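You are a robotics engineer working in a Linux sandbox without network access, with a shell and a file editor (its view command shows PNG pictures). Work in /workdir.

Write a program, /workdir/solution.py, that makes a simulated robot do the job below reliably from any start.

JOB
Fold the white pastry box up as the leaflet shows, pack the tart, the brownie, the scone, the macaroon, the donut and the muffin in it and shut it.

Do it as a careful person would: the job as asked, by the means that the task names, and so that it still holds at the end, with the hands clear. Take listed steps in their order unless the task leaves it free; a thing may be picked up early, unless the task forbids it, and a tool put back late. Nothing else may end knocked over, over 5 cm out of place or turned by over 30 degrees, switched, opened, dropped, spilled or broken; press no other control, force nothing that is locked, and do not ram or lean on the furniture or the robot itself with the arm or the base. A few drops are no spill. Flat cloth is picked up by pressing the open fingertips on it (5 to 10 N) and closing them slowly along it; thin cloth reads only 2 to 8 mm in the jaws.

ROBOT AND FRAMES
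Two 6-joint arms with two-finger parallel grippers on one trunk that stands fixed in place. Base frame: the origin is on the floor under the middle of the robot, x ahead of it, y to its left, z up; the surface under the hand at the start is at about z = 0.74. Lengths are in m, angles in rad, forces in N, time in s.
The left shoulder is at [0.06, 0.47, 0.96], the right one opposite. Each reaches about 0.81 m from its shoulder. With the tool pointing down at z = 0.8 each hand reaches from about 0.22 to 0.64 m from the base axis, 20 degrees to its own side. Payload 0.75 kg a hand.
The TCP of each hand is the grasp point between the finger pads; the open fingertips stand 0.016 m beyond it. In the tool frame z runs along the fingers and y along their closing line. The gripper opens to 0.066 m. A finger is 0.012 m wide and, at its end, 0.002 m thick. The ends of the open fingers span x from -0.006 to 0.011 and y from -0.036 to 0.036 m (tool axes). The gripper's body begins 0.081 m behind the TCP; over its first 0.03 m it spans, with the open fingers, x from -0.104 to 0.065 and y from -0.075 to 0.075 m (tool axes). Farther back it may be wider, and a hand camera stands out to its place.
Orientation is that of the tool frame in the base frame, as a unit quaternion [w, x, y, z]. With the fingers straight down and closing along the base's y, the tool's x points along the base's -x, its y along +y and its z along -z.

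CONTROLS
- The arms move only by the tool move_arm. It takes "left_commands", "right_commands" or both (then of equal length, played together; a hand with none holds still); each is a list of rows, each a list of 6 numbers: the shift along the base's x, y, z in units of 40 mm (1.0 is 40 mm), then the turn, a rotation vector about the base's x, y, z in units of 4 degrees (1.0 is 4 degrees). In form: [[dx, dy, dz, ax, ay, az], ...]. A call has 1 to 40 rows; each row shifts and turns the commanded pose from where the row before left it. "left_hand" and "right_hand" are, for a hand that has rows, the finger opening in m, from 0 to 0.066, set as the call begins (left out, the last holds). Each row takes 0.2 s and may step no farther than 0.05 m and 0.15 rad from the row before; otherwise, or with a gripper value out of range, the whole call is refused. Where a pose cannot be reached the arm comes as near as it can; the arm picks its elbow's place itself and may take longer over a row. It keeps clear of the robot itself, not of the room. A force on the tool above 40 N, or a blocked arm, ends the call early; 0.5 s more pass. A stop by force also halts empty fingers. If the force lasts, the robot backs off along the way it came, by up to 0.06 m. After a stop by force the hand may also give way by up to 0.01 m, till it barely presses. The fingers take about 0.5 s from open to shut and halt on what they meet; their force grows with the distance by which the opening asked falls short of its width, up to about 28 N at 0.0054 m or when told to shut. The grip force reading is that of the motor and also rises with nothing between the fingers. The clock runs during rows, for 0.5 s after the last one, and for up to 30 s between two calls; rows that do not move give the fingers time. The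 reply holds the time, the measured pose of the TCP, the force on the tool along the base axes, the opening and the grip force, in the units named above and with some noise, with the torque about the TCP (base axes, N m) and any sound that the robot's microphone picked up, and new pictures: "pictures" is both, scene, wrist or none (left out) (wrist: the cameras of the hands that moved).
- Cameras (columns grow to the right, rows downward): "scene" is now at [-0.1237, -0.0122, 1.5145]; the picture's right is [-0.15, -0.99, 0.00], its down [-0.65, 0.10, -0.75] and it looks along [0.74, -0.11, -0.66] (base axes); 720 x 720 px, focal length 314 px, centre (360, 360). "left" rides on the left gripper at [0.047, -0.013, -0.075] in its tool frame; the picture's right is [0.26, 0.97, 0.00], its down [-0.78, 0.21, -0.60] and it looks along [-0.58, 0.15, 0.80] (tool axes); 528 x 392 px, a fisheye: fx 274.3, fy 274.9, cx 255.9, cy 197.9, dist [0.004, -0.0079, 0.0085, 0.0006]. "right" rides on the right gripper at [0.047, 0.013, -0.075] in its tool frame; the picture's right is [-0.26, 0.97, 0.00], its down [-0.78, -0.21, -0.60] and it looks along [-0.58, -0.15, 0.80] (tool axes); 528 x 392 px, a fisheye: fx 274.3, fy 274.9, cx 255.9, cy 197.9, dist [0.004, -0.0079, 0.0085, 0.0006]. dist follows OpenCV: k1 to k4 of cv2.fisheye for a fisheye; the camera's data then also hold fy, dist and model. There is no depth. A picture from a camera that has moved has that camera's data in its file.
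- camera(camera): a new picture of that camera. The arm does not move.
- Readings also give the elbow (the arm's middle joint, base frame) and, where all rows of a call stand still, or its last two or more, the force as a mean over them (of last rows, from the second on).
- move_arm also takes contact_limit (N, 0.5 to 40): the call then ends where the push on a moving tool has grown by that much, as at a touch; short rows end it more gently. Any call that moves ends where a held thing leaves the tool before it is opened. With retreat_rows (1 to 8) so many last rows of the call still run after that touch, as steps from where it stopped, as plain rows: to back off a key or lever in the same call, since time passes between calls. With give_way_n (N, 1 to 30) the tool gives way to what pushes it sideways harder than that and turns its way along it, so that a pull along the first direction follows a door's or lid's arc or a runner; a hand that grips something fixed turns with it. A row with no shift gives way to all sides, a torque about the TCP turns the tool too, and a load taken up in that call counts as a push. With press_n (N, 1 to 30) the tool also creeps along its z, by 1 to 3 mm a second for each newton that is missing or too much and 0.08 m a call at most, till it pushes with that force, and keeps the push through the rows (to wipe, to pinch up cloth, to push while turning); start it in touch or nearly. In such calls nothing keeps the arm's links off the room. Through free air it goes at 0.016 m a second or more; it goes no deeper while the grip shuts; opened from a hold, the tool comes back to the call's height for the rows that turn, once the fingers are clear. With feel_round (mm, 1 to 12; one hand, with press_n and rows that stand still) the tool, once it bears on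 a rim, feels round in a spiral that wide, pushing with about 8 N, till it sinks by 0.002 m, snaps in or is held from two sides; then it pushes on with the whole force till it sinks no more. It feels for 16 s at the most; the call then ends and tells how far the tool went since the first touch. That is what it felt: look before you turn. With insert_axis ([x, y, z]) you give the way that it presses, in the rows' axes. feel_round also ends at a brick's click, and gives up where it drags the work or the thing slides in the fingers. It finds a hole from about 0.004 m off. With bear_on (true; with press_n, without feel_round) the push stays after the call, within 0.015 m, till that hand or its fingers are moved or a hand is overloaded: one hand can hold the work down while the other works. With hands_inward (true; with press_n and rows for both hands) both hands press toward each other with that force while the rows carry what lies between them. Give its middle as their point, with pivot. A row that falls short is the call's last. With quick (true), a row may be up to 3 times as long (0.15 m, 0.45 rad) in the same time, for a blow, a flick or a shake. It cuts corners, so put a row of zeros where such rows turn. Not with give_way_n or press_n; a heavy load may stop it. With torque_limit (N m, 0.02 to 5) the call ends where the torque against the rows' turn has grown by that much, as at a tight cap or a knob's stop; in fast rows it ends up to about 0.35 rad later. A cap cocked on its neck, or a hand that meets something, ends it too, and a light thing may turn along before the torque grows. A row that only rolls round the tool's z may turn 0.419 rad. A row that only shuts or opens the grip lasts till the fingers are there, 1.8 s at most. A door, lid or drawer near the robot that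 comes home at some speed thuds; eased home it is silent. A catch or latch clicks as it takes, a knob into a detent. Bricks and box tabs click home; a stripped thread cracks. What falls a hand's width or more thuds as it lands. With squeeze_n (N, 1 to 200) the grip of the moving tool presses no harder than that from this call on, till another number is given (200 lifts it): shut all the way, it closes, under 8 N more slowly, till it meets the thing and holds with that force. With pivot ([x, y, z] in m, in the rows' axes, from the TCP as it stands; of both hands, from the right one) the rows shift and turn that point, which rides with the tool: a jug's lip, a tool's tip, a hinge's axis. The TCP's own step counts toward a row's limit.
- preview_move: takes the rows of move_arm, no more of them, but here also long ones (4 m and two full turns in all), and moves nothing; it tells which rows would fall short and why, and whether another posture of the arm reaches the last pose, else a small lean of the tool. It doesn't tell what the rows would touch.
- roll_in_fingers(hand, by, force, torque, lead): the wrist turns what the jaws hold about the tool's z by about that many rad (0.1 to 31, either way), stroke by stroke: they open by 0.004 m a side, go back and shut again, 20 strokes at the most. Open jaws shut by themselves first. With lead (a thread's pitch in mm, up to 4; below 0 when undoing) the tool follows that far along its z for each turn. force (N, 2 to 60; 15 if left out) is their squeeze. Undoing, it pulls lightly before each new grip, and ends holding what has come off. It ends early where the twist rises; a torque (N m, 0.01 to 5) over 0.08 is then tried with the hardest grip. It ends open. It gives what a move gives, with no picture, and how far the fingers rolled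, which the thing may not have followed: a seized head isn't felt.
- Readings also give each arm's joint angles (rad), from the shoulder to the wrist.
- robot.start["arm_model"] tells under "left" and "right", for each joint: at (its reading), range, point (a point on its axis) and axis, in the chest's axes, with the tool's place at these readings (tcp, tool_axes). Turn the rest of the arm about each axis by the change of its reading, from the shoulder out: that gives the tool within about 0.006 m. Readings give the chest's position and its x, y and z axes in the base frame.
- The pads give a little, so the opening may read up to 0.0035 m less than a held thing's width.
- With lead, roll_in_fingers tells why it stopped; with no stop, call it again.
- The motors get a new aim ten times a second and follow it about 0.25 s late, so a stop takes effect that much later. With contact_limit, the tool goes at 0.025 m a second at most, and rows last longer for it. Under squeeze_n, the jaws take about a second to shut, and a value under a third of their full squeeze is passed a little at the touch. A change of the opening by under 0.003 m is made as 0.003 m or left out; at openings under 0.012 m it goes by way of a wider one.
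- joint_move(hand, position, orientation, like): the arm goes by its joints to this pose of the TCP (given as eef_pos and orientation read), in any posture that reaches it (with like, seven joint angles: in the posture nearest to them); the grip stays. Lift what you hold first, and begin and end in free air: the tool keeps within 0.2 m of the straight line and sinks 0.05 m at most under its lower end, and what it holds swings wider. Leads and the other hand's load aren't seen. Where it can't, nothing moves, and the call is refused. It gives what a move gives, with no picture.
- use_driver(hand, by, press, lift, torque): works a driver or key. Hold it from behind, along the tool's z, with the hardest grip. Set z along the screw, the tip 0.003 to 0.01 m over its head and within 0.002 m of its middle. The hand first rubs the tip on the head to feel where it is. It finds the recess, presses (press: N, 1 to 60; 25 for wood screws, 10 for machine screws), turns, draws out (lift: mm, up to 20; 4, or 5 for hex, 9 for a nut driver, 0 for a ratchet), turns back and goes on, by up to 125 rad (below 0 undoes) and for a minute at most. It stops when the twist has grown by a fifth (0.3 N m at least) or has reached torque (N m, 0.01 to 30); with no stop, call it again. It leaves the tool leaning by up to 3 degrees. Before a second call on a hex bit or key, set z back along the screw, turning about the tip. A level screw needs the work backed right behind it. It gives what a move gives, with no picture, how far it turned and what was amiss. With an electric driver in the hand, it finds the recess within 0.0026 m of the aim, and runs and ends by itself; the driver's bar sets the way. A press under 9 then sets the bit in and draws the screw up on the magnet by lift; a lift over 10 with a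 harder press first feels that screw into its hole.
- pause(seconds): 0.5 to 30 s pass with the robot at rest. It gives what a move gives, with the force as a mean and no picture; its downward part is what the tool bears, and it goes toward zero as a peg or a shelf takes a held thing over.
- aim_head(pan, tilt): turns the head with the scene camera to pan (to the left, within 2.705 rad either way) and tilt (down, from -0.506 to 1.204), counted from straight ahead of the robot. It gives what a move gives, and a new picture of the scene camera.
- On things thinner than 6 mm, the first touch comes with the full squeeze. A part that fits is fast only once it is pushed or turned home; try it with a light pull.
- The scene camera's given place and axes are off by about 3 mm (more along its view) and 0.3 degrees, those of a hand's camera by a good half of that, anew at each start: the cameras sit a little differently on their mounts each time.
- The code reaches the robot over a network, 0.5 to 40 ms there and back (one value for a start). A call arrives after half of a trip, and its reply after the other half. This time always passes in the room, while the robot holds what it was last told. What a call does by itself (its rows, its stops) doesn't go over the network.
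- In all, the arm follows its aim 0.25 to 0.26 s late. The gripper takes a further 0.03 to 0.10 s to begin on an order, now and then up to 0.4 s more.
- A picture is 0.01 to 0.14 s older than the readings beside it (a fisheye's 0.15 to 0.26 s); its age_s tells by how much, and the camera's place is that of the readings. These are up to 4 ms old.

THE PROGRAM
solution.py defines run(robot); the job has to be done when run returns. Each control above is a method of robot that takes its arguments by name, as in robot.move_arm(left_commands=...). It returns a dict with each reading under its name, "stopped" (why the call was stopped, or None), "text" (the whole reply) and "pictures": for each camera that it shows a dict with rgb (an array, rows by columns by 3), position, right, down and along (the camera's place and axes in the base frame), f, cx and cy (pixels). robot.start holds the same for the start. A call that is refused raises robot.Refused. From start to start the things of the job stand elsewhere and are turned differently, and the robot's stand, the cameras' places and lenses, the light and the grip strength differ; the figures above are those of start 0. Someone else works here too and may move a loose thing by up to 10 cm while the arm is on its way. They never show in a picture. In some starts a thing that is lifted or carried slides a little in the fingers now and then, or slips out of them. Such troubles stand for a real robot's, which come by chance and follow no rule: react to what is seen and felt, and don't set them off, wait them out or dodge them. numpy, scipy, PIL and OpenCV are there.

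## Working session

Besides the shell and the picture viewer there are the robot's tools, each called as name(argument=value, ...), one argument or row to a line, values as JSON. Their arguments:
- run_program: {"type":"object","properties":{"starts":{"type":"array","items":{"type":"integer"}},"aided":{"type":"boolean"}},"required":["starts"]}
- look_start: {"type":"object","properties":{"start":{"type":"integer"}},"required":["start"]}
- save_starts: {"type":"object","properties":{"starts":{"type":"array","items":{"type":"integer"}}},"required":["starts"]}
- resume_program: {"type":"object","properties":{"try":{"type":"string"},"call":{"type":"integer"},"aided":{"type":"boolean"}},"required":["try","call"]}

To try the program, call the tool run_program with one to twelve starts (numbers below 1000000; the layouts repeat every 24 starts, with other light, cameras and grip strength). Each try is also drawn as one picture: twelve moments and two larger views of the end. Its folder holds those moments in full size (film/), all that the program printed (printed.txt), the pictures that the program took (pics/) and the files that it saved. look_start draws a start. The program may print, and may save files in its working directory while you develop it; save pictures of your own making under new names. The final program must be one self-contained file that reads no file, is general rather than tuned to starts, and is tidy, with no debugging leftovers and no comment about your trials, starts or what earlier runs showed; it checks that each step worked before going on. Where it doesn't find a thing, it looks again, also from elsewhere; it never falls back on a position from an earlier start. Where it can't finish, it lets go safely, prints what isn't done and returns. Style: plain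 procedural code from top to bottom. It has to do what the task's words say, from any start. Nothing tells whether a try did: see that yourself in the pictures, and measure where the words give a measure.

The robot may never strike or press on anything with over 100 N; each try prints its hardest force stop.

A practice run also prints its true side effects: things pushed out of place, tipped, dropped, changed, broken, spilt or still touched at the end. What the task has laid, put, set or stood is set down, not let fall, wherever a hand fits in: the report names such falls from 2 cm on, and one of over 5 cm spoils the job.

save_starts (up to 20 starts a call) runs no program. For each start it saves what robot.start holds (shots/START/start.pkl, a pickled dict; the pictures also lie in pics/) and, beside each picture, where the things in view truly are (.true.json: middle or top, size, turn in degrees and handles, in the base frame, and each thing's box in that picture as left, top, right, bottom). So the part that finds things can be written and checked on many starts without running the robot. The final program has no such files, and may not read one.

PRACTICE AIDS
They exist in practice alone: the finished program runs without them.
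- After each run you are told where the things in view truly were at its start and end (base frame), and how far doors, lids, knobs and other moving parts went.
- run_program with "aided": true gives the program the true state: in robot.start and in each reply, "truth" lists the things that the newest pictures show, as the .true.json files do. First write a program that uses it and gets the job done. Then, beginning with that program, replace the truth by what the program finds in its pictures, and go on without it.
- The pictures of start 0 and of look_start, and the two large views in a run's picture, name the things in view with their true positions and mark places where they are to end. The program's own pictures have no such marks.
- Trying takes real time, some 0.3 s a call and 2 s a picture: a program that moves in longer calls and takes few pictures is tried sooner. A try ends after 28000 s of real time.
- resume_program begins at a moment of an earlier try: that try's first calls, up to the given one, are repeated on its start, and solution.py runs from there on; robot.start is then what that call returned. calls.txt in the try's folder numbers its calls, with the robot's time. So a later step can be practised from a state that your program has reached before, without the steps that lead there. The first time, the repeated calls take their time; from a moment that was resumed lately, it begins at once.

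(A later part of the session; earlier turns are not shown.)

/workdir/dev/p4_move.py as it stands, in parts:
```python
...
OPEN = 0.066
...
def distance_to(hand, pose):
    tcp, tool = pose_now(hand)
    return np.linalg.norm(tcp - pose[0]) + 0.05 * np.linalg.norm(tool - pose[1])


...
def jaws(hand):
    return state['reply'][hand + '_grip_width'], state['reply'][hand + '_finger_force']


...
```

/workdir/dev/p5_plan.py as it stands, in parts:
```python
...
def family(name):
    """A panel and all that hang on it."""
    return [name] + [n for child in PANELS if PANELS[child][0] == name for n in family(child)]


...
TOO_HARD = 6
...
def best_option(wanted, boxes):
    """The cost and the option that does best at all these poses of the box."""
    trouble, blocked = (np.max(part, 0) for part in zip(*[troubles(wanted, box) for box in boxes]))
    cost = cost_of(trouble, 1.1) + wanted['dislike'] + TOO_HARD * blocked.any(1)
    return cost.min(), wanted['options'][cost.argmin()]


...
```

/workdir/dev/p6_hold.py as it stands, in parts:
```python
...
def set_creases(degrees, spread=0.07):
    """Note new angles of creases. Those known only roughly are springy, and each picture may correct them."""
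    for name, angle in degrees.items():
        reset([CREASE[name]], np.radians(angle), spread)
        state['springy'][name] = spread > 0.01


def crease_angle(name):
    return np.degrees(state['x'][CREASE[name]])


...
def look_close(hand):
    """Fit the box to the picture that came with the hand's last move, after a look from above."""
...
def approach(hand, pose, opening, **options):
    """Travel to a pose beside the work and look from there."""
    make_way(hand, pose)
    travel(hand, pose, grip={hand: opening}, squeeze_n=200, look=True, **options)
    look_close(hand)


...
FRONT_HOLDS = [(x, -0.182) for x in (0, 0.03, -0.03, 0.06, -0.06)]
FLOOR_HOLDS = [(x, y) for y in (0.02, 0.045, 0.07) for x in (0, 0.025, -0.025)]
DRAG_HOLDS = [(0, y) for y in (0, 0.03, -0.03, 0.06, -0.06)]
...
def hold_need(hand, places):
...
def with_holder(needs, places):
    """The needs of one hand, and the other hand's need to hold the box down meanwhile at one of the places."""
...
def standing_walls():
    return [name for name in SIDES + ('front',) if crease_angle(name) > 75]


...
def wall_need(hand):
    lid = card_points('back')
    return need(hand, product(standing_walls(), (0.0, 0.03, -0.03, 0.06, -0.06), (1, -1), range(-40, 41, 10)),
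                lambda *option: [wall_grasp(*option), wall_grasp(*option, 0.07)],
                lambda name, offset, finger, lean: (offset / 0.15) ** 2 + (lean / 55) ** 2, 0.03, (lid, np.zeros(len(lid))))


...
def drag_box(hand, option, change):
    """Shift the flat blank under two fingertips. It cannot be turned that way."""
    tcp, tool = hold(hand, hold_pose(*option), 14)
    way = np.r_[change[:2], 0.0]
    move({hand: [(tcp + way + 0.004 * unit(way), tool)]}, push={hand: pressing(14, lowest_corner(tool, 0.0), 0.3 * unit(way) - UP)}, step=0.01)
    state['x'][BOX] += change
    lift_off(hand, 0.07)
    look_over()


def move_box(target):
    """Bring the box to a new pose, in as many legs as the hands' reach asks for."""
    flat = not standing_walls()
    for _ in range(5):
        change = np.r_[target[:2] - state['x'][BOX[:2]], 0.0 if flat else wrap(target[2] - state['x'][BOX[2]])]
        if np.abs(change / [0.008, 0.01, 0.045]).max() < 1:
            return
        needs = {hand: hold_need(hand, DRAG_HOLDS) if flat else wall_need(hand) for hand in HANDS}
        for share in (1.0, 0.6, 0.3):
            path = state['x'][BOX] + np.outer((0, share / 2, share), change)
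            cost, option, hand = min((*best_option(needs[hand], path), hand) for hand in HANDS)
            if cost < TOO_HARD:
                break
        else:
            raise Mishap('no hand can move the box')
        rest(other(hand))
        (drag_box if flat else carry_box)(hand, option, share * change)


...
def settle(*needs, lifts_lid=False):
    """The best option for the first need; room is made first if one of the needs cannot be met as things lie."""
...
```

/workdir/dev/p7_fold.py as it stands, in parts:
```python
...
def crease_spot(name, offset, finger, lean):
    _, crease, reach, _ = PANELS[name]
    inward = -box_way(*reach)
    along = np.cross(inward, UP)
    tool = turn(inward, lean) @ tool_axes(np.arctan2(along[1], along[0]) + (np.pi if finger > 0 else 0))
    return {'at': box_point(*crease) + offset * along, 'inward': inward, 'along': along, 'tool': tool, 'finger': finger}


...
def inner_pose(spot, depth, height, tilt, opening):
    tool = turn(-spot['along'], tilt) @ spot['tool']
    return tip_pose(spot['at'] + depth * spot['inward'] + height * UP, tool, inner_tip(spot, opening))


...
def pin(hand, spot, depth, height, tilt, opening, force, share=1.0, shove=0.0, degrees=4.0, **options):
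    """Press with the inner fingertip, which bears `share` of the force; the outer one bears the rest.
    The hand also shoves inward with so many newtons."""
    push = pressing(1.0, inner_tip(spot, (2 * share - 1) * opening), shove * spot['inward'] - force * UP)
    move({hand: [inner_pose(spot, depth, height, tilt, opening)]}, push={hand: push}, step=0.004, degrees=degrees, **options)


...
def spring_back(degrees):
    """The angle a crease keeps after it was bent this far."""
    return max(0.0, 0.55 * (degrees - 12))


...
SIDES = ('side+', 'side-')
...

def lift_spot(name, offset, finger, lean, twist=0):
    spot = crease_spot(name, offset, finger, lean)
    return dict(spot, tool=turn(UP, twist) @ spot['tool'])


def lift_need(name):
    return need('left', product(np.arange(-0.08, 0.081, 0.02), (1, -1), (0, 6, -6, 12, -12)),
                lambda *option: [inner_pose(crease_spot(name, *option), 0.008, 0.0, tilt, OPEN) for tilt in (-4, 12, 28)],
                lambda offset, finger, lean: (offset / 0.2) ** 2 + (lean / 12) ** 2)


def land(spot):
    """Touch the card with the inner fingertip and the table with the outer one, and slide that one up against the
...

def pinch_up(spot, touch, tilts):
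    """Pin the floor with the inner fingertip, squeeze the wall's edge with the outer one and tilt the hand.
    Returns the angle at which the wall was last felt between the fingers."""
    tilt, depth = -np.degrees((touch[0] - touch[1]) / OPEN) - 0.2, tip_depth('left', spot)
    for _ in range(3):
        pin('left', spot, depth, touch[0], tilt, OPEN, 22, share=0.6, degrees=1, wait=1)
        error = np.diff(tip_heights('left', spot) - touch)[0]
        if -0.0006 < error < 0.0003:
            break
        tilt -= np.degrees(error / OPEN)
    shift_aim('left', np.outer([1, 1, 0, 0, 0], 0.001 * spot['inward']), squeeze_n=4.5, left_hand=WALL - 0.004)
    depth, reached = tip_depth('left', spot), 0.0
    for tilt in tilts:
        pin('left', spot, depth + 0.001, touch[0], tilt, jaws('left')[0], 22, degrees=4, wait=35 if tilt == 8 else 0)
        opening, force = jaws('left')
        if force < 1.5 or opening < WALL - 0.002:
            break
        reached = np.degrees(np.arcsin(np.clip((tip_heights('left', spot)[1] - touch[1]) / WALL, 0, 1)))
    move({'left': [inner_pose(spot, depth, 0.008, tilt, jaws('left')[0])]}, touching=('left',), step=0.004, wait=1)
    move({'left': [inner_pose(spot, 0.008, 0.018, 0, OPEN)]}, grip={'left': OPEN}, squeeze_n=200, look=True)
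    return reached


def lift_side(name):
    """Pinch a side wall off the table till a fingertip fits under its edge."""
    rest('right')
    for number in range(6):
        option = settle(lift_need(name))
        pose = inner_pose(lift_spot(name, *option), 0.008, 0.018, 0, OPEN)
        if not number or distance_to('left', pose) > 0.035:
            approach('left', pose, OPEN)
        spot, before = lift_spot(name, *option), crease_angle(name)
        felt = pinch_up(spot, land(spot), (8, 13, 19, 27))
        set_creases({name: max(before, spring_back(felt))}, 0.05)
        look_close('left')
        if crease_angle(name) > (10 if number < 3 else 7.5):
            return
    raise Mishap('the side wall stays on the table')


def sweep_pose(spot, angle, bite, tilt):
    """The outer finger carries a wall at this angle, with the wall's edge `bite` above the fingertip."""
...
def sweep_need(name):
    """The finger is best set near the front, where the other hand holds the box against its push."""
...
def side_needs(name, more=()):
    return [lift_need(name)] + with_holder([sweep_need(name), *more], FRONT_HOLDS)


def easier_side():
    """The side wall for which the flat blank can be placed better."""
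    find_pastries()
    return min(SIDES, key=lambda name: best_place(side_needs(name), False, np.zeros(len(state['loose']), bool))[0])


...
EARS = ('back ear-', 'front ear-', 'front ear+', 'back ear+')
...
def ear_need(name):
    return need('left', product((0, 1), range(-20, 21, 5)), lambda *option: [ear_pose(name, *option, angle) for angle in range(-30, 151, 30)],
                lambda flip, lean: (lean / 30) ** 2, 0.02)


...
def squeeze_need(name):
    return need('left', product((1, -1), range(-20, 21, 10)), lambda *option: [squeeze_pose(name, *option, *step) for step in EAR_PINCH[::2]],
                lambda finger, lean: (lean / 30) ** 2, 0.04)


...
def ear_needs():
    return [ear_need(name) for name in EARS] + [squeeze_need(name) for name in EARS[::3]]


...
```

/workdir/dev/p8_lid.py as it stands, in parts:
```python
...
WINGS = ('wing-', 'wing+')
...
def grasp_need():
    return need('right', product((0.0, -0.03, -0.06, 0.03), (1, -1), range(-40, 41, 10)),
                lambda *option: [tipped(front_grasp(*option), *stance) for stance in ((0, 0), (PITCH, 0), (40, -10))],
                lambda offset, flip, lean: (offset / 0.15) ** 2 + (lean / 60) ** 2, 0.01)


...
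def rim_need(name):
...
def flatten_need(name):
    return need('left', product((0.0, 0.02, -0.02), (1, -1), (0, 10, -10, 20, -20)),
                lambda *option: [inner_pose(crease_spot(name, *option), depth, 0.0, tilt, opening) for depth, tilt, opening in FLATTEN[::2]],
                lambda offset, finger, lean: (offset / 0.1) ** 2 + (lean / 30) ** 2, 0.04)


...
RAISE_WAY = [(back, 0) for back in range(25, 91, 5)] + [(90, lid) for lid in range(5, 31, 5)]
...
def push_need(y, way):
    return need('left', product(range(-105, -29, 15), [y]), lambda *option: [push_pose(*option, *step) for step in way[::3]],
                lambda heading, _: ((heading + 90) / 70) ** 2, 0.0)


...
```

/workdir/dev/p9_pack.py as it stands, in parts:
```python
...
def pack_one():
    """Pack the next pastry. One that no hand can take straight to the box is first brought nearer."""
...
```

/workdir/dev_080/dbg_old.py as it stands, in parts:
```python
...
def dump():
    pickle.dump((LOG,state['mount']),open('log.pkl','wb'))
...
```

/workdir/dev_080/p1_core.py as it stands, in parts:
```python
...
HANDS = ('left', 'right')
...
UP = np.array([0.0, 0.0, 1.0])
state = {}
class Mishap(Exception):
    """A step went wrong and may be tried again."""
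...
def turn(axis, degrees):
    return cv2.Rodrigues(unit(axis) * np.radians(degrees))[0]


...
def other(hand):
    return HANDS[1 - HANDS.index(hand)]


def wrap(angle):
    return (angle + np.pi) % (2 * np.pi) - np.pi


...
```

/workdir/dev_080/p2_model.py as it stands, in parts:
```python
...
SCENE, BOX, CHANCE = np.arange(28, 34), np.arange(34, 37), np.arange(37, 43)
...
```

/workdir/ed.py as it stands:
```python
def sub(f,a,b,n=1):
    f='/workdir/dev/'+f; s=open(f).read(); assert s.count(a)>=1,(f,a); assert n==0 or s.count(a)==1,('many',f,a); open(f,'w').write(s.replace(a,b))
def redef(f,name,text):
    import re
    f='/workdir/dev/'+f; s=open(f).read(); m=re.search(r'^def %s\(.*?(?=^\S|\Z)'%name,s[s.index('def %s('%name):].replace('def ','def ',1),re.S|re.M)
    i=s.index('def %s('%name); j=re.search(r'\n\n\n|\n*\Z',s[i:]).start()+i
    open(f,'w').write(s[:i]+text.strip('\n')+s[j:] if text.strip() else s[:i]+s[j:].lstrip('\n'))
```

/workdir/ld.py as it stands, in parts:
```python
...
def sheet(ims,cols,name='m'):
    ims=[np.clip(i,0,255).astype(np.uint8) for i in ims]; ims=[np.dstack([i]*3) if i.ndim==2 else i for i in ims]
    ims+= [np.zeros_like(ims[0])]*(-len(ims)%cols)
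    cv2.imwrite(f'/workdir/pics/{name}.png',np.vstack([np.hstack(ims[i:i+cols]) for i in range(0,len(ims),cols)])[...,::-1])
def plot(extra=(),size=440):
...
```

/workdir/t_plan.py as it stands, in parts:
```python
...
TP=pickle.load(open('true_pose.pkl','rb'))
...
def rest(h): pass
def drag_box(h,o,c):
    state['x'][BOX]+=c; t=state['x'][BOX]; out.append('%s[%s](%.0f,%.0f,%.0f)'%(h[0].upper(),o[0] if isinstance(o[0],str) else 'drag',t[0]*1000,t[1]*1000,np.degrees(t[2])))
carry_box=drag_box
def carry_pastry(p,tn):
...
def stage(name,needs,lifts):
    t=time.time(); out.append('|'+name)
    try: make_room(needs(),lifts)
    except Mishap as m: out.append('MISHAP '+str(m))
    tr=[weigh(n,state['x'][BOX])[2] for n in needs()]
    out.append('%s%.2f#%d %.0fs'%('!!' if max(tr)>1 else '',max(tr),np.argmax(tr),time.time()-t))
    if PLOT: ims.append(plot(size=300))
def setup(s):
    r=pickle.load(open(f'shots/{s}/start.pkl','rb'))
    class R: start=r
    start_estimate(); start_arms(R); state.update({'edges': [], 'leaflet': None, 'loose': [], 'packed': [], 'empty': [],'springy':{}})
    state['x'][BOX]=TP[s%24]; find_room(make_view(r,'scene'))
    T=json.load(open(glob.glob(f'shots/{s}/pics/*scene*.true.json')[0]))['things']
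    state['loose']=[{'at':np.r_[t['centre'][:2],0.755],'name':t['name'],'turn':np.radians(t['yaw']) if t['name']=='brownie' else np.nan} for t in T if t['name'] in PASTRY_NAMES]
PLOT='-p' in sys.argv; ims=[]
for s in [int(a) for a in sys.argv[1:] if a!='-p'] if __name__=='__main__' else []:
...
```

```bash
cd /workdir && python - <<'EOF'
from ed import *
redef('dev/p7_fold.py','lift_spot','''def twisted_spot(name, option, degrees):
    spot = crease_spot(name, *option)
    return dict(spot, tool=turn(UP, degrees) @ spot['tool'])
''')
sub('dev/p7_fold.py','def pinch_up(spot, touch, tilts):','def pinch_up(spot, touch):')
sub('dev/p7_fold.py','''    for tilt in tilts:
        pin('left', spot, depth + 0.001, touch[0], tilt, jaws('left')[0], 22, degrees=4, wait=35 if tilt == 8 else 0)
''','''    for tilt, dwell in ((8, 35), (13, 0), (19, 0), (27, 0)):
        pin('left', spot, depth + 0.001, touch[0], tilt, jaws('left')[0], 22, wait=dwell)
''')
redef('dev/p7_fold.py','lift_side','''def lift_side(name):
    """Pinch a side wall off the table till a fingertip fits under its edge. After a miss the jaws are twisted a little."""
    rest('right')
    misses = 0
    for number in range(6):
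        option, twist = settle(lift_need(name)), (0, -3, 3)[misses % 3]
        pose = inner_pose(twisted_spot(name, option, twist), 0.008, 0.018, 0, OPEN)
        if not number or distance_to('left', pose) > 0.035:
            approach('left', pose, OPEN)
        spot, before = twisted_spot(name, option, twist), crease_angle(name)
        felt = pinch_up(spot, land(spot))
        misses += felt < 3
        set_creases({name: max(before, spring_back(felt))}, 0.05)
        look_close('left')
        if crease_angle(name) > (10 if number < 3 else 7.5):
            return
    raise Mishap('the side wall stays on the table')
''')
redef('dev/p6_hold.py','move_box','''def plan_leg(target):
    """How a hand can take the box to a pose, or a part of the way: by a wall if it can, else by dragging it."""
    change = np.r_[target[:2] - state['x'][BOX[:2]], wrap(target[2] - state['x'][BOX[2]])]
    for step in (carry_box, drag_box) if standing_walls() else (drag_box,):
        needs = {hand: wall_need(hand) if step is carry_box else hold_need(hand, DRAG_HOLDS) for hand in HANDS}
        for share in (1.0, 0.6, 0.3):
            leg = share * change * [1, 1, step is carry_box]
            path = state['x'][BOX] + np.outer((0, 0.5, 1), leg)
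            cost, option, hand = min((*best_option(needs[hand], path), hand) for hand in HANDS)
            if cost < TOO_HARD:
                return step, hand, option, leg
    raise Mishap('no hand can move the box')


def move_box(target):
    """Bring the box to a new pose, in as many legs as the hands' reach asks for."""
    for _ in range(5):
        turning = wrap(target[2] - state['x'][BOX[2]]) if standing_walls() else 0.0
        if np.abs(np.r_[target[:2] - state['x'][BOX[:2]], turning] / [0.008, 0.01, 0.045]).max() < 1:
            return
        step, hand, option, leg = plan_leg(target)
        rest(other(hand))
        step(hand, option, leg)
''')
sub('dev/p6_hold.py','"""Shift the flat blank under two fingertips. It cannot be turned that way."""','"""Shift the box under two fingertips. It cannot be turned that way."""')
EOF
sed -i 's/^def drag_box(h,o,c):/def drag_box(h,o,c):/; s/^carry_box=drag_box/def carry_box(h,o,c): drag_box(h,o,c)/' t_plan.py
cat ld.py | head -60; cat dev/p3_room.py
```

```text
import pickle,numpy as np,cv2,json,sys,glob
for f in sorted(glob.glob('/workdir/dev/p[0-9]_*.py')): exec(open(f).read())
np.set_printoptions(linewidth=200, precision=1, suppress=True)
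def log(run):
    L,m=pickle.load(open(f'/workdir/runs/{run}/log.pkl','rb'))[:2]; state['mount']=m; return L
def sheet(ims,cols,name='m'):
    ims=[np.clip(i,0,255).astype(np.uint8) for i in ims]; ims=[np.dstack([i]*3) if i.ndim==2 else i for i in ims]
    ims+= [np.zeros_like(ims[0])]*(-len(ims)%cols)
    cv2.imwrite(f'/workdir/pics/{name}.png',np.vstack([np.hstack(ims[i:i+cols]) for i in range(0,len(ims),cols)])[...,::-1])
def plot(extra=(),size=440):
    k=size/0.95
    px=lambda p:(int((0.62-p[1])*k*0.85),int((0.85-p[0])*k*0.85+20))
    X,Y=np.meshgrid(np.arange(int(size*0.72)),np.arange(size),indexing='ij')
    P=np.dstack([0.85-(X-20)/k/0.85,0.62-Y/k/0.85,0*X+TABLE+0.001])
    im=np.where((within_table(P)>0)[...,None],[200,170,120],[60,60,60]).astype(np.uint8)
    im[gap_to_leaflet(P)<0.002]=(120,160,230)
    for pts,c in extra:
        for p in pts: cv2.circle(im,px(p),1,c,-1)
    for p in card_points(): cv2.circle(im,px(p),1,(255,255,255),-1)
    for p in state['loose']: cv2.circle(im,px(p['at']),int(0.025*k*0.85),(200,40,40),-1)
    for h in HANDS:
        for r in (0.56,0.68): cv2.circle(im,px(SHOULDER[h]),int(r*k*0.85),(0,120,0),1)
    return im

def load(run):
    d=glob.glob(f'/workdir/runs/{run}*')[0] if '/' not in run else run
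    L,m=pickle.load(open(d+'/log.pkl','rb'))[:2]; state['mount']=m
    files={c:sorted(glob.glob(d+f'/pics/*_{c}.png'),key=lambda f:int(f.split('/')[-1].split('_')[0])) for c in ('scene','left','right')}
    for c in files:
        mine=[e for e in L if c in e[2]['pictures']]
        for e,f in zip(mine[::-1],files[c][::-1]): e[2]['pictures'][c]['file']=f
    last={}
    out=[]
    for call,tag,r,x,cov in L:
        last.update({k:v for k,v in r.items() if k not in('pictures','truth')})
        for c in r['pictures']: out.append({'call':call,'tag':tag,'camera':c,'reply':dict(last,pictures=r['pictures'],truth=r.get('truth',[])),'x':x,'cov':cov})
    return out
def view_of(e):
    r=e['reply']; p=dict(r['pictures'][e['camera']]); p['rgb']=cv2.imread(p['file'])[...,::-1]
    state['x'],state['cov'],state['reply']=e['x'].copy(),e['cov'].copy(),r
    return make_view(dict(r,pictures={e['camera']:p}),e['camera'])
_src=open('/workdir/dev/dbg.py').read()
exec(_src[_src.index('TRUE_NAMES='):_src.index('class Spy')])
def load_st(run,call):
    d=glob.glob(f'/workdir/runs/{run}*')[0]
    c=max(int(f.split('_')[-1][:-4]) for f in glob.glob(d+'/state_*.pkl') if int(f.split('_')[-1][:-4])<=call)
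    state.update(pickle.load(open(d+f'/state_{c}.pkl','rb'))); state.setdefault('springy',{})
# ---------------------------------------------------------------- the table, the leaflet and the pastries

PLATFORM_FRONT, PLATFORM_TOP = 0.172, 0.835
LEAFLET_SLOPE, LEAFLET_HEIGHT = np.radians(70), 0.27
PASTRY_RADIUS, PASTRY_MIDDLE, SQUARE_SIDE = 0.027, 0.015, 0.044


def top_view(view, middle, half_span, cell, height=0.0):
    """The picture laid on a level plane: the cells' places, their log colours, and which of them are seen."""
    x, y = (np.arange(-half, half + cell / 2, cell) for half in half_span)
    places = np.dstack([*np.meshgrid(middle[0] + x, middle[1] + y, indexing='ij'), np.full((len(x), len(y)), TABLE + height)])
    pixels = to_pixels(view, places).astype(np.float32)
    colours = cv2.remap(np.log(view['rgb'] + 12), pixels, None, cv2.INTER_LINEAR, borderMode=cv2.BORDER_REPLICATE)
    seen = (pixels > 2).all(-1) & (pixels < np.array(view['rgb'].shape[1::-1]) - 3).all(-1)
    return places, colours, seen & (unit(places - view['pos']) @ view['axes'][2] > 0.2)


def slopes(image, blur):
    """An image's gradient along its two axes, per cell."""
    return np.stack(np.gradient(cv2.GaussianBlur(image, (0, 0), blur), axis=(0, 1)), -1)


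def grown(mask, cells):
    return cv2.dilate(mask.astype(np.uint8), np.ones((2 * cells + 1,) * 2, np.uint8)) > 0


def strongest_line(places, gradient, angles, cell):
    """The straight edge beside the blank across which the gradient points toward the blank the most.
    Returns its inward normal, its offset and its length."""
    strong = np.linalg.norm(gradient, axis=-1) > 1
    places, gradient, best = places[strong][:, :2], gradient[strong], (None, None, -1.0)
    for angle in angles:
        normal, along = about_z(angle)[:2, :2].T
        votes = np.clip(gradient @ normal - np.abs(gradient @ along) - 1, 0, 1)
        bins = state['x'][BOX[:2]] @ normal - 0.06 - cell * np.arange(200, -1, -1)
        length = np.convolve(np.histogram(places @ normal, bins, weights=votes)[0] * cell, [0.25, 0.5, 0.25], 'same')
        best = max(best, (normal, bins[length.argmax()] + cell / 2, length.max()), key=lambda b: b[2])
    return best


def find_leaflet(places, blue, angles):
    """The foot of the leaflet's stand: its middle, the way it faces and its half width."""
    count, labels, stats, _ = cv2.connectedComponentsWithStats(grown(blue, 1).astype(np.uint8))
    if count < 2 or stats[1:, 4].max() < 600:
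        return None
    points, best = places[blue & (labels == 1 + stats[1:, 4].argmax())][:, :2], (0, None)
    for angle in angles:
        depth = points @ about_z(angle)[:2, 0]
        foot = np.sort(depth)[20]
        best = max(best, ((depth < foot + 0.02).sum(), angle, foot), key=lambda b: b[0])
    across, along = about_z(best[1])[:2, :2].T
    ends = np.percentile(points[points @ across < best[2] + 0.02] @ along, [0.5, 99.5])
    return {'at': best[2] * across + ends.mean() * along, 'facing': -across, 'half': np.diff(ends)[0] / 2 + 0.005}


def thick(mask, cells):
    """The parts of a mask that are more than so many cells thick."""
    return grown(~grown(~mask, cells // 2), cells // 2)


def find_room(view):
    """The table's white right end, its near edge and the leaflet, while the blank still lies flat."""
    cell = 0.004
    places, colours, seen = top_view(view, (0.625, 0.0), (0.4, 0.8), cell)
    grey, tint = colours.mean(-1), cv2.GaussianBlur(colours[..., 2] - colours[..., 0], (0, 0), 1.0)
    flat = in_box(places)[..., :2]
    card = np.any([inside_outline(panel[3], flat) for panel in PANELS.values()], 0)
    dark = grey < np.percentile(grey[card & seen], 80) - 1.0
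    blue = thick(seen & ~dark & (tint > np.median(tint[card & seen & ~dark]) + 0.1), 2)
    usable = (seen & ~grown(card | blue | thick(dark, 6), 3))[..., None]
    end = strongest_line(places, -slopes(tint, 0.8) * usable / 0.025, np.radians(np.arange(20, 160, 0.5)), cell)
    ahead = np.arctan2(end[0][1], end[0][0]) - np.pi / 2
    near = strongest_line(places, slopes(grey, 0.8) * usable / 0.08, ahead + np.radians(np.arange(-3, 3.1, 0.5)), cell)
    state['edges'] = [line[:2] for line in (end, near) if line[2] > 0.12]
    state['leaflet'] = find_leaflet(places, blue, ahead + np.radians(np.arange(-35, 36, 1.0)))


def within_table(places):
    """How far places lie inside the table's known edges and in front of the platform."""
    return np.min([places[..., 0] - PLATFORM_FRONT] + [places[..., :2] @ normal - offset for normal, offset in state['edges']], 0)


def gap_to_leaflet(places):
    leaflet = state['leaflet']
    if leaflet is None:
        return np.ones(places.shape[:-1])
    flat, height = places[..., :2] - leaflet['at'], places[..., 2] - TABLE
    before = flat @ leaflet['facing'] * np.sin(LEAFLET_SLOPE) + height * np.cos(LEAFLET_SLOPE)
    beside = np.abs(flat @ [leaflet['facing'][1], -leaflet['facing'][0]]) - leaflet['half']
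    gaps = np.stack([before, beside, height - LEAFLET_HEIGHT])
    return np.linalg.norm(np.maximum(gaps, 0), axis=0) + np.minimum(gaps.max(0), 0)


def pastry_outlines(step):
    """Outlines as seen from above: points, their normals' angles, and the turn of the square ones."""
    around = np.radians(np.arange(0, 360, 10.0))
    ring = np.column_stack([np.cos(around), np.sin(around)])
    outlines = [(radius * ring, around, None) for radius in np.arange(0.019, 0.028, step)]
    for angle in np.arange(0, np.pi / 2 - 0.01, 50 * step):
        normals = angle + np.repeat(np.arange(4), 9) * np.pi / 2
        points = [about_z(n)[:2, :2] @ [SQUARE_SIDE / 2, t * SQUARE_SIDE] for n, t in zip(normals, np.tile(np.linspace(-0.42, 0.42, 9), 4))]
        outlines.append((np.array(points), normals, angle))
    return outlines


def match_pastries(view, middle, half_span, cell, contrast):
    """How well a pastry's outline fits round each place of a level window, and the turn of a square one (else nan)."""
    pad = int(0.06 / cell)
    places, colours, seen = top_view(view, middle, np.add(half_span, pad * cell), cell, PASTRY_MIDDLE)
    gradient, edges = slopes(colours, 0.8), []
    for angle in np.radians(np.arange(0, 180, 10.0)):
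        across, along = (np.linalg.norm(gradient @ way, axis=-1) for way in about_z(angle)[:2, :2].T.astype(np.float32))
        strength = np.maximum(across - along, 0) * seen
        edges.append(strength / (strength + contrast))
    away = np.subtract(middle[:2], view['pos'][:2]) / (view['pos'][2] - TABLE - PASTRY_MIDDLE)
    rows, columns = np.subtract(seen.shape, 2 * pad)
    best, turned = np.zeros((rows, columns), np.float32), np.full((rows, columns), np.nan)
    for points, normals, angle in pastry_outlines(cell):
        side = np.sign(np.cos(normals) * away[0] + np.sin(normals) * away[1])[:, None]
        for tall in (0.008, 0.016, 0.024) if angle is None else (0.021,):
            cells = np.clip(np.round((points + side * away * tall / 2) / cell).astype(int), -pad, pad) + pad
            met = [edges[k][i:i + rows, j:j + columns] for (i, j), k in zip(cells, np.round(np.degrees(normals) / 10).astype(int) % 18)]
            score = sum(np.sqrt(one * opposite) for one, opposite in zip(met[:18], met[18:])) / 18
            turned[score > best] = np.nan if angle is None else angle
            best = np.maximum(best, score)
    return places[pad:-pad, pad:-pad], best, turned


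def behind_leaflet(view, places):
    """Whether the leaflet hides places from the camera."""
    shares = np.linspace(0, min(1.0, LEAFLET_HEIGHT / (view['pos'][2] - TABLE)), 12)
    return np.any([gap_to_leaflet(places + share * (view['pos'] - places)) < 0.02 for share in shares], 0)


def spot_pastries(view, count):
    """The likeliest places of pastries on the table, the best first."""
    places, score, turned = match_pastries(view, (0.49, -0.08), (0.27, 0.42), 0.003, 0.03)
    frames = panel_frames(state['x'][BOX], state['x'][CREASES])
    hidden = hidden_by_box(view, frames, places.reshape(-1, 3), 0.0).reshape(score.shape)
    score[np.isfinite(turned)] -= 0.12
    score[(within_table(places) < 0) | behind_leaflet(view, places) | grown(hidden, 5)] = 0
    found = []
    for _ in range(count):
        best = np.unravel_index(score.argmax(), score.shape)
        found.append({'at': places[best].copy(), 'turn': turned[best], 'score': score[best]})
        score[np.linalg.norm(places - places[best], axis=-1) < 0.042] = 0
    return foundTraceback (most recent call last):
  File "<stdin>", line 2, in <module>
  File "/workdir/ed.py", line 5, in redef
    f='/workdir/dev/'+f; s=open(f).read(); m=re.search(r'^def %s\(.*?(?=^\S|\Z)'%name,s[s.index('def %s('%name):].replace('def ','def ',1),re.S|re.M)
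                           ~~~~^^^
FileNotFoundError: [Errno 2] No such file or directory: '/workdir/dev/dev/p7_fold.py'
```

```bash
cd /workdir && (OMP_NUM_THREADS=1 python t_plan.py -p 2 8 > /tmp/a.txt 2>&1; cp pics/m.png pics/m1.png) & cd /workdir && sleep 1 && OMP_NUM_THREADS=1 python t_plan.py 15 23 > /tmp/b.txt 2>&1; wait; cat /tmp/a.txt /tmp/b.txt
```

```text
2: (336,240,37) |side- doR30(61,-22) L[drag](355,200,37) 0.72#1 2s |walls scR10(28,-0) L[side-](380,120,28) !!1.97#4 6s |front 0.45#2 4s |lid brR30(37,-9) R[front](518,0,38) !!1.59#2 2s |pack taR10(55,-27) brR40(61,-13) R[side-](430,-40,3) 0.77#0 4s scL10 maR30 brR30 taR10 doR20 MISHAP no hand can take a pastry to the box
8: (292,146,32) |side+ scR0(48,-20) R[drag](305,140,32) 0.08#2 2s |walls muL40(59,20) L[side+](405,180,38) !!1.22#4 25s |front L[side+](305,100,3) 0.49#2 5s |lid R[front](405,40,13) 0.86#6 1s |pack R[front](355,40,-2) 0.91#1 1s taR20 scR30 muL20 maR30 doR10 brR50(41,-11) brR10
15: (287,179,38) |side+ L[drag](330,180,38) 0.27#2 1s |walls doR50(50,-20) L[side+](405,140,28) !!1.98#4 27s |front L[side+](330,120,13) 0.36#2 5s |lid R[front](393,20,8) 0.77#6 1s |pack L[side-](380,20,8) 0.89#0 1s taR20 scR40 brR40 maL20 doR0 muR20
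23: (297,200,73) |side+ 0.67#2 1s |walls maR20(46,-18) brR30(55,-20) muR40(55,-11) scL40(61,17) L[side+](405,120,28) !!1.98#4 57s |front L[side-](355,60,13) 0.24#1 5s |lid R[front](405,0,13) 0.85#6 1s |pack R[front](380,20,-2) 0.89#0 1s muR20 maR30 brR10 scL30 taR20 MISHAP no hand can take a pastry to the box
```

```bash
cd /workdir && python - <<'EOF'
from ed import *
redef('p7_fold.py','lift_spot','''def twisted_spot(name, option, degrees):
    spot = crease_spot(name, *option)
    return dict(spot, tool=turn(UP, degrees) @ spot['tool'])
''')
sub('p7_fold.py','def pinch_up(spot, touch, tilts):','def pinch_up(spot, touch):')
sub('p7_fold.py','''    for tilt in tilts:
        pin('left', spot, depth + 0.001, touch[0], tilt, jaws('left')[0], 22, degrees=4, wait=35 if tilt == 8 else 0)
''','''    for tilt, dwell in ((8, 35), (13, 0), (19, 0), (27, 0)):
        pin('left', spot, depth + 0.001, touch[0], tilt, jaws('left')[0], 22, wait=dwell)
''')
redef('p7_fold.py','lift_side','''def lift_side(name):
    """Pinch a side wall off the table till a fingertip fits under its edge. After a miss the jaws are twisted a little."""
    rest('right')
    misses = 0
    for number in range(6):
        option, twist = settle(lift_need(name)), (0, -3, 3)[misses % 3]
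        pose = inner_pose(twisted_spot(name, option, twist), 0.008, 0.018, 0, OPEN)
        if not number or distance_to('left', pose) > 0.035:
            approach('left', pose, OPEN)
        spot, before = twisted_spot(name, option, twist), crease_angle(name)
        felt = pinch_up(spot, land(spot))
        misses += felt < 3
        set_creases({name: max(before, spring_back(felt))}, 0.05)
        look_close('left')
        if crease_angle(name) > (10 if number < 3 else 7.5):
            return
    raise Mishap('the side wall stays on the table')
''')
redef('p6_hold.py','move_box','''def plan_leg(target):
    """How a hand can take the box to a pose, or a part of the way: by a wall if it can, else by dragging it."""
    change = np.r_[target[:2] - state['x'][BOX[:2]], wrap(target[2] - state['x'][BOX[2]])]
    for step in (carry_box, drag_box) if standing_walls() else (drag_box,):
        needs = {hand: wall_need(hand) if step is carry_box else hold_need(hand, DRAG_HOLDS) for hand in HANDS}
        for share in (1.0, 0.6, 0.3):
            leg = share * change * [1, 1, step is carry_box]
            path = state['x'][BOX] + np.outer((0, 0.5, 1), leg)
            cost, option, hand = min((*best_option(needs[hand], path), hand) for hand in HANDS)
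            if cost < TOO_HARD:
                return step, hand, option, leg
    raise Mishap('no hand can move the box')


def move_box(target):
    """Bring the box to a new pose, in as many legs as the hands' reach asks for."""
    for _ in range(5):
        turning = wrap(target[2] - state['x'][BOX[2]]) if standing_walls() else 0.0
        if np.abs(np.r_[target[:2] - state['x'][BOX[:2]], turning] / [0.008, 0.01, 0.045]).max() < 1:
            return
        step, hand, option, leg = plan_leg(target)
        rest(other(hand))
        step(hand, option, leg)
''')
sub('p6_hold.py','"""Shift the flat blank under two fingertips. It cannot be turned that way."""','"""Shift the box under two fingertips. It cannot be turned that way."""')
EOF
./show.sh lift_side move_box | head -5; (OMP_NUM_THREADS=1 python t_plan.py -p 2 8 15 23 > /tmp/a.txt 2>&1); cat /tmp/a.txt
```

```text
def lift_side(name):
    """Pinch a side wall off the table till a fingertip fits under its edge. After a miss the jaws are twisted a little."""
    rest('right')
    misses = 0
    for number in range(6):
2: (336,240,37) |side- doR30(61,-22) L[drag](355,200,37) 0.72#1 2s |walls scR10(28,-0) L[side-](380,120,28) !!1.97#4 7s |front 0.45#2 4s |lid brR30(37,-9) R[front](518,0,38) !!1.59#2 2s |pack taR10(55,-27) brR40(61,-13) R[side-](430,-40,3) 0.77#0 4s scL10 maR30 brR30 taR10 doR20 MISHAP no hand can take a pastry to the box
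8: (292,146,32) |side+ scR0(48,-20) R[drag](305,140,32) 0.08#2 2s |walls muL40(59,20) L[side+](405,180,38) !!1.22#4 26s |front L[side+](305,100,3) 0.49#2 4s |lid R[front](405,40,13) 0.86#6 1s |pack R[front](355,40,-2) 0.91#1 1s taR20 scR30 muL20 maR30 doR10 brR50(41,-11) brR10
15: (287,179,38) |side+ L[drag](330,180,38) 0.27#2 1s |walls doR50(50,-20) L[side+](405,140,28) !!1.98#4 25s |front L[side+](330,120,13) 0.36#2 4s |lid R[front](393,20,8) 0.77#6 1s |pack L[side-](380,20,8) 0.89#0 1s taR20 scR40 brR40 maL20 doR0 muR20
23: (297,200,73) |side+ 0.67#2 1s |walls maR20(46,-18) brR30(55,-20) muR40(55,-11) scL40(61,17) L[side+](405,120,28) !!1.98#4 54s |front L[side-](355,60,13) 0.24#1 5s |lid R[front](405,0,13) 0.85#6 1s |pack R[front](380,20,-2) 0.89#0 1s muR20 maR30 brR10 scL30 taR20 MISHAP no hand can take a pastry to the box
```

View /workdir/pics/m.png

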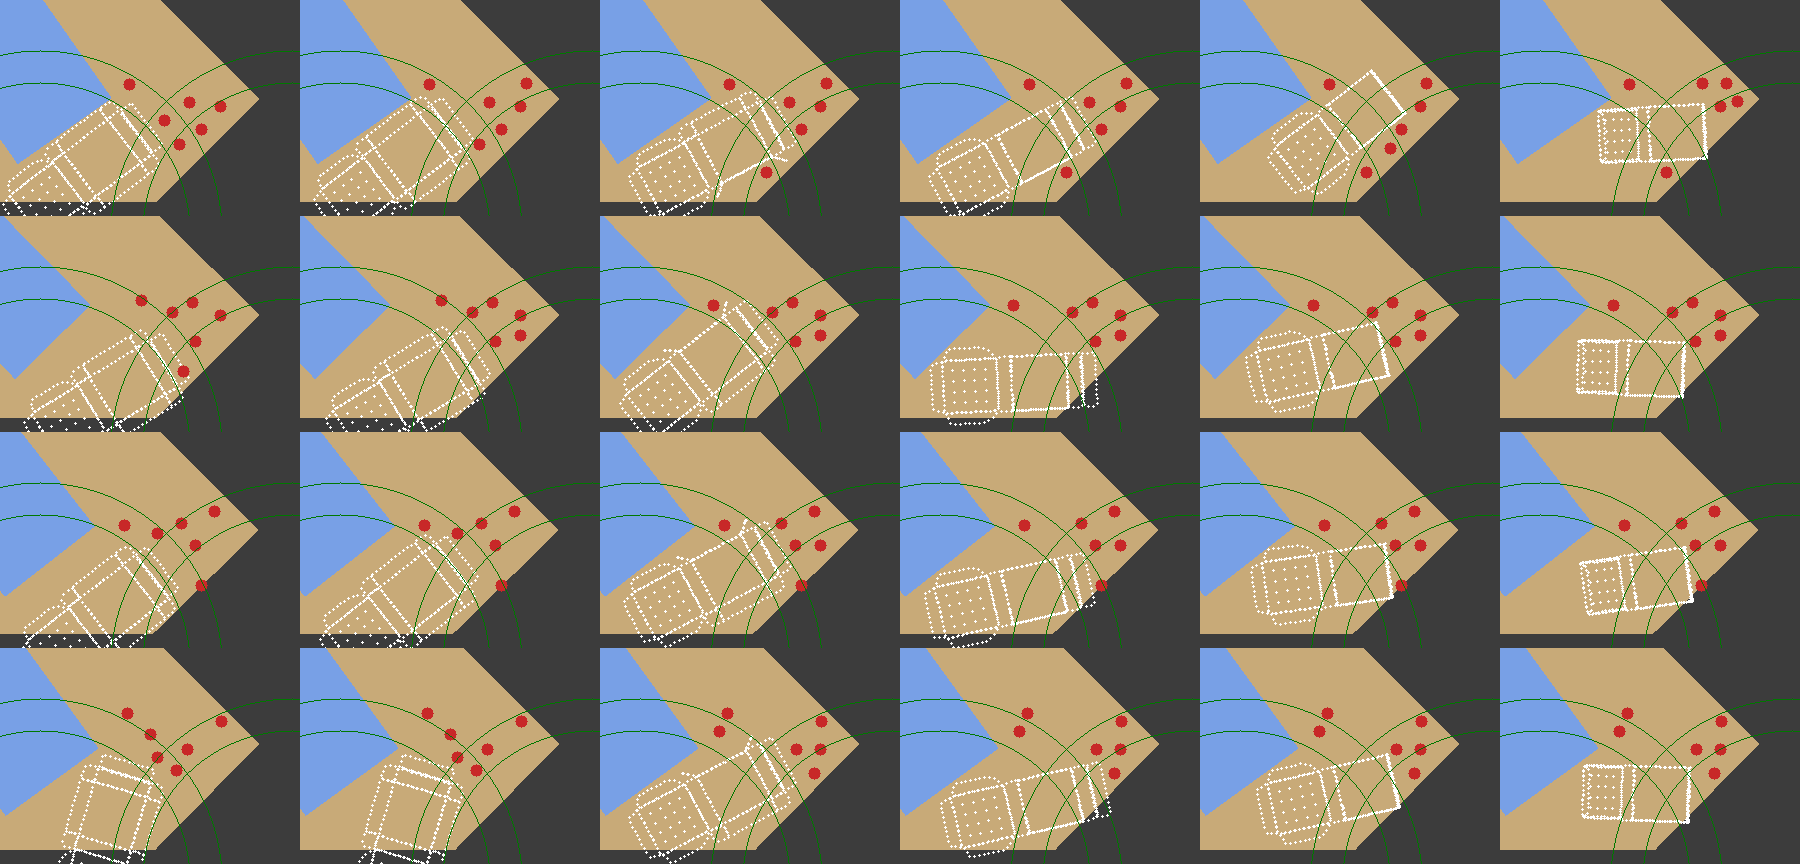

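```bash
cd /workdir && python - <<'EOF'
s=open('t_plan.py').read()
i=s.index("PLOT='-p'")
s=s[:i]+'''def step(name,needs,lifts=False):
    n=len(out); t=time.time()
    try: settle(*needs(),lifts_lid=lifts)
    except Mishap as m: out.append('MISHAP '+str(m))
    if len(out)>n:
        out.insert(n,'<'+name); out.append('%.0fs>'%(time.time()-t))
        if PLOT: ims.append(plot(size=300))
def held(n,places): return lambda: with_holder([n()],places)
def do_side(name):
    step('lift',lambda:[lift_need(name)]); step('sweep',held(lambda:sweep_need(name),FRONT_HOLDS))
    set_creases(dict(zip(family(name),(92,-41,-41))))
PLOT='-p' in sys.argv; ims=[]
for s in [int(a) for a in sys.argv[1:] if a!='-p'] if __name__=='__main__' else []:
    setup(s)
    out=['%d: (%.0f,%.0f,%.0f)'%(s,TP[s%24][0]*1000,TP[s%24][1]*1000,np.degrees(TP[s%24][2]))]
    if PLOT: ims.append(plot(size=300))
    first=easier_side(); second=SIDES[1-SIDES.index(first)]
    stage(first,lambda:side_needs(first),False); do_side(first)
    stage('walls',lambda:side_needs(second,ear_needs()),False); do_side(second)
    for n in EARS: step(n,held(lambda:ear_need(n),FRONT_HOLDS)); set_creases({n:78})
    for n in EARS[::-3]: step('sq '+n,held(lambda:squeeze_need(n),FRONT_HOLDS)); set_creases({n:95})
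    stage('front',front_needs,False)
    step('raise',raise_needs); set_creases({'front':36}); step('roll',held(roll_need,FLOOR_HOLDS))
    set_creases(dict.fromkeys(SIDES+EARS,90)); set_creases({'front':90,'top':88,'inner':92})
    stage('lid',lid_needs,True)
    for n in WINGS+('flap',): step(n,lambda:[grasp_need(),rim_need(n)],True); set_creases({n:66})
    for n in WINGS: step('fl '+n,lambda:[grasp_need(),flatten_need(n)],True); set_creases({n:97})
    step('back',lambda:[grasp_need(),push_need(0.31,RAISE_WAY)],True)
    set_creases({'back':35,'lid':10})
    stage('pack',pack_needs,True); t=time.time()
    pickle.dump({k:v for k,v in state.items() if k not in('robot','reply')},open('/tmp/mock_%d.pkl'%s,'wb'))
    for k in range(14):
        if state['loose']:
            try: pack_one()
            except Mishap as m: out.append('MISHAP '+str(m)+str([(p['name'],(p['at'][:2]*1000).round()) for p in state['loose']])); break
    step('shut',shut_needs,True)
    print(' '.join(out),flush=True)
if PLOT: sheet(ims,6)
'''
open('t_plan.py','w').write(s)
EOF
(OMP_NUM_THREADS=1 python t_plan.py 2 8 > /tmp/a.txt 2>&1) & OMP_NUM_THREADS=1 python t_plan.py 15 23 > /tmp/b.txt 2>&1; wait; cat /tmp/a.txt /tmp/b.txt
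```

```text
2: (336,240,37) |side- doR30(61,-22) L[drag](355,200,37) 0.72#1 2s |walls scR10(28,-0) L[side-](380,120,28) !!1.97#4 6s <back ear- L[side+](405,140,33) 1s> <front ear+ L[side+](330,140,48) 1s> <sq back ear- L[side+](405,140,33) 1s> |front L[side+](380,120,28) 0.45#2 4s |lid brR30(37,-9) R[front](518,0,38) !!1.59#2 2s <flap R[front](443,100,28) 1s> <back R[front](518,0,38) 0s> |pack taR10(55,-27) brR40(61,-13) R[side-](430,-40,3) 0.77#0 4s scL10 maR30 brR30 taR10 doR20 MISHAP no hand can take a pastry to the box[('muffin', array([611., 139.]))]
8: (292,146,32) |side+ scR0(48,-20) R[drag](305,140,32) 0.08#2 2s |walls muL40(59,20) L[side+](405,180,38) !!1.22#4 25s <front ear- L[side+](355,120,18) 2s> <front ear+ L[side+](330,120,48) 1s> <sq back ear- L[side+](405,160,38) 2s> |front L[side+](293,100,3) 0.49#2 5s |lid R[front](405,40,13) 0.86#6 1s |pack R[front](355,40,-2) 0.91#1 1s taR20 scR30 muL20 maR30 doR10 brR50(41,-11) brR10
15: (287,179,38) |side+ L[drag](330,180,38) 0.27#2 1s |walls doR50(50,-20) L[side+](405,140,28) !!1.98#4 24s <front ear+ L[side-](330,80,48) 1s> <sq back ear- L[side-](405,140,28) 1s> |front L[side+](330,120,13) 0.36#2 4s |lid R[front](393,20,8) 0.77#6 1s |pack L[side-](380,20,8) 0.89#0 1s taR20 scR40 brR40 maL20 doR0 muR20
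23: (297,200,73) |side+ 0.67#2 1s |walls maR20(46,-18) brR30(55,-20) muR40(55,-11) scL40(61,17) L[side+](405,120,28) !!1.98#4 55s <front ear+ L[side-](330,80,48) 1s> <sq back ear- L[side-](405,120,28) 2s> |front L[side-](355,60,13) 0.24#1 5s |lid R[front](405,0,13) 0.85#6 1s |pack R[front](380,20,-2) 0.89#0 1s muR20 maR30 brR10 scL30 taR20 MISHAP no hand can take a pastry to the box[('donut', array([679., 144.]))]
```

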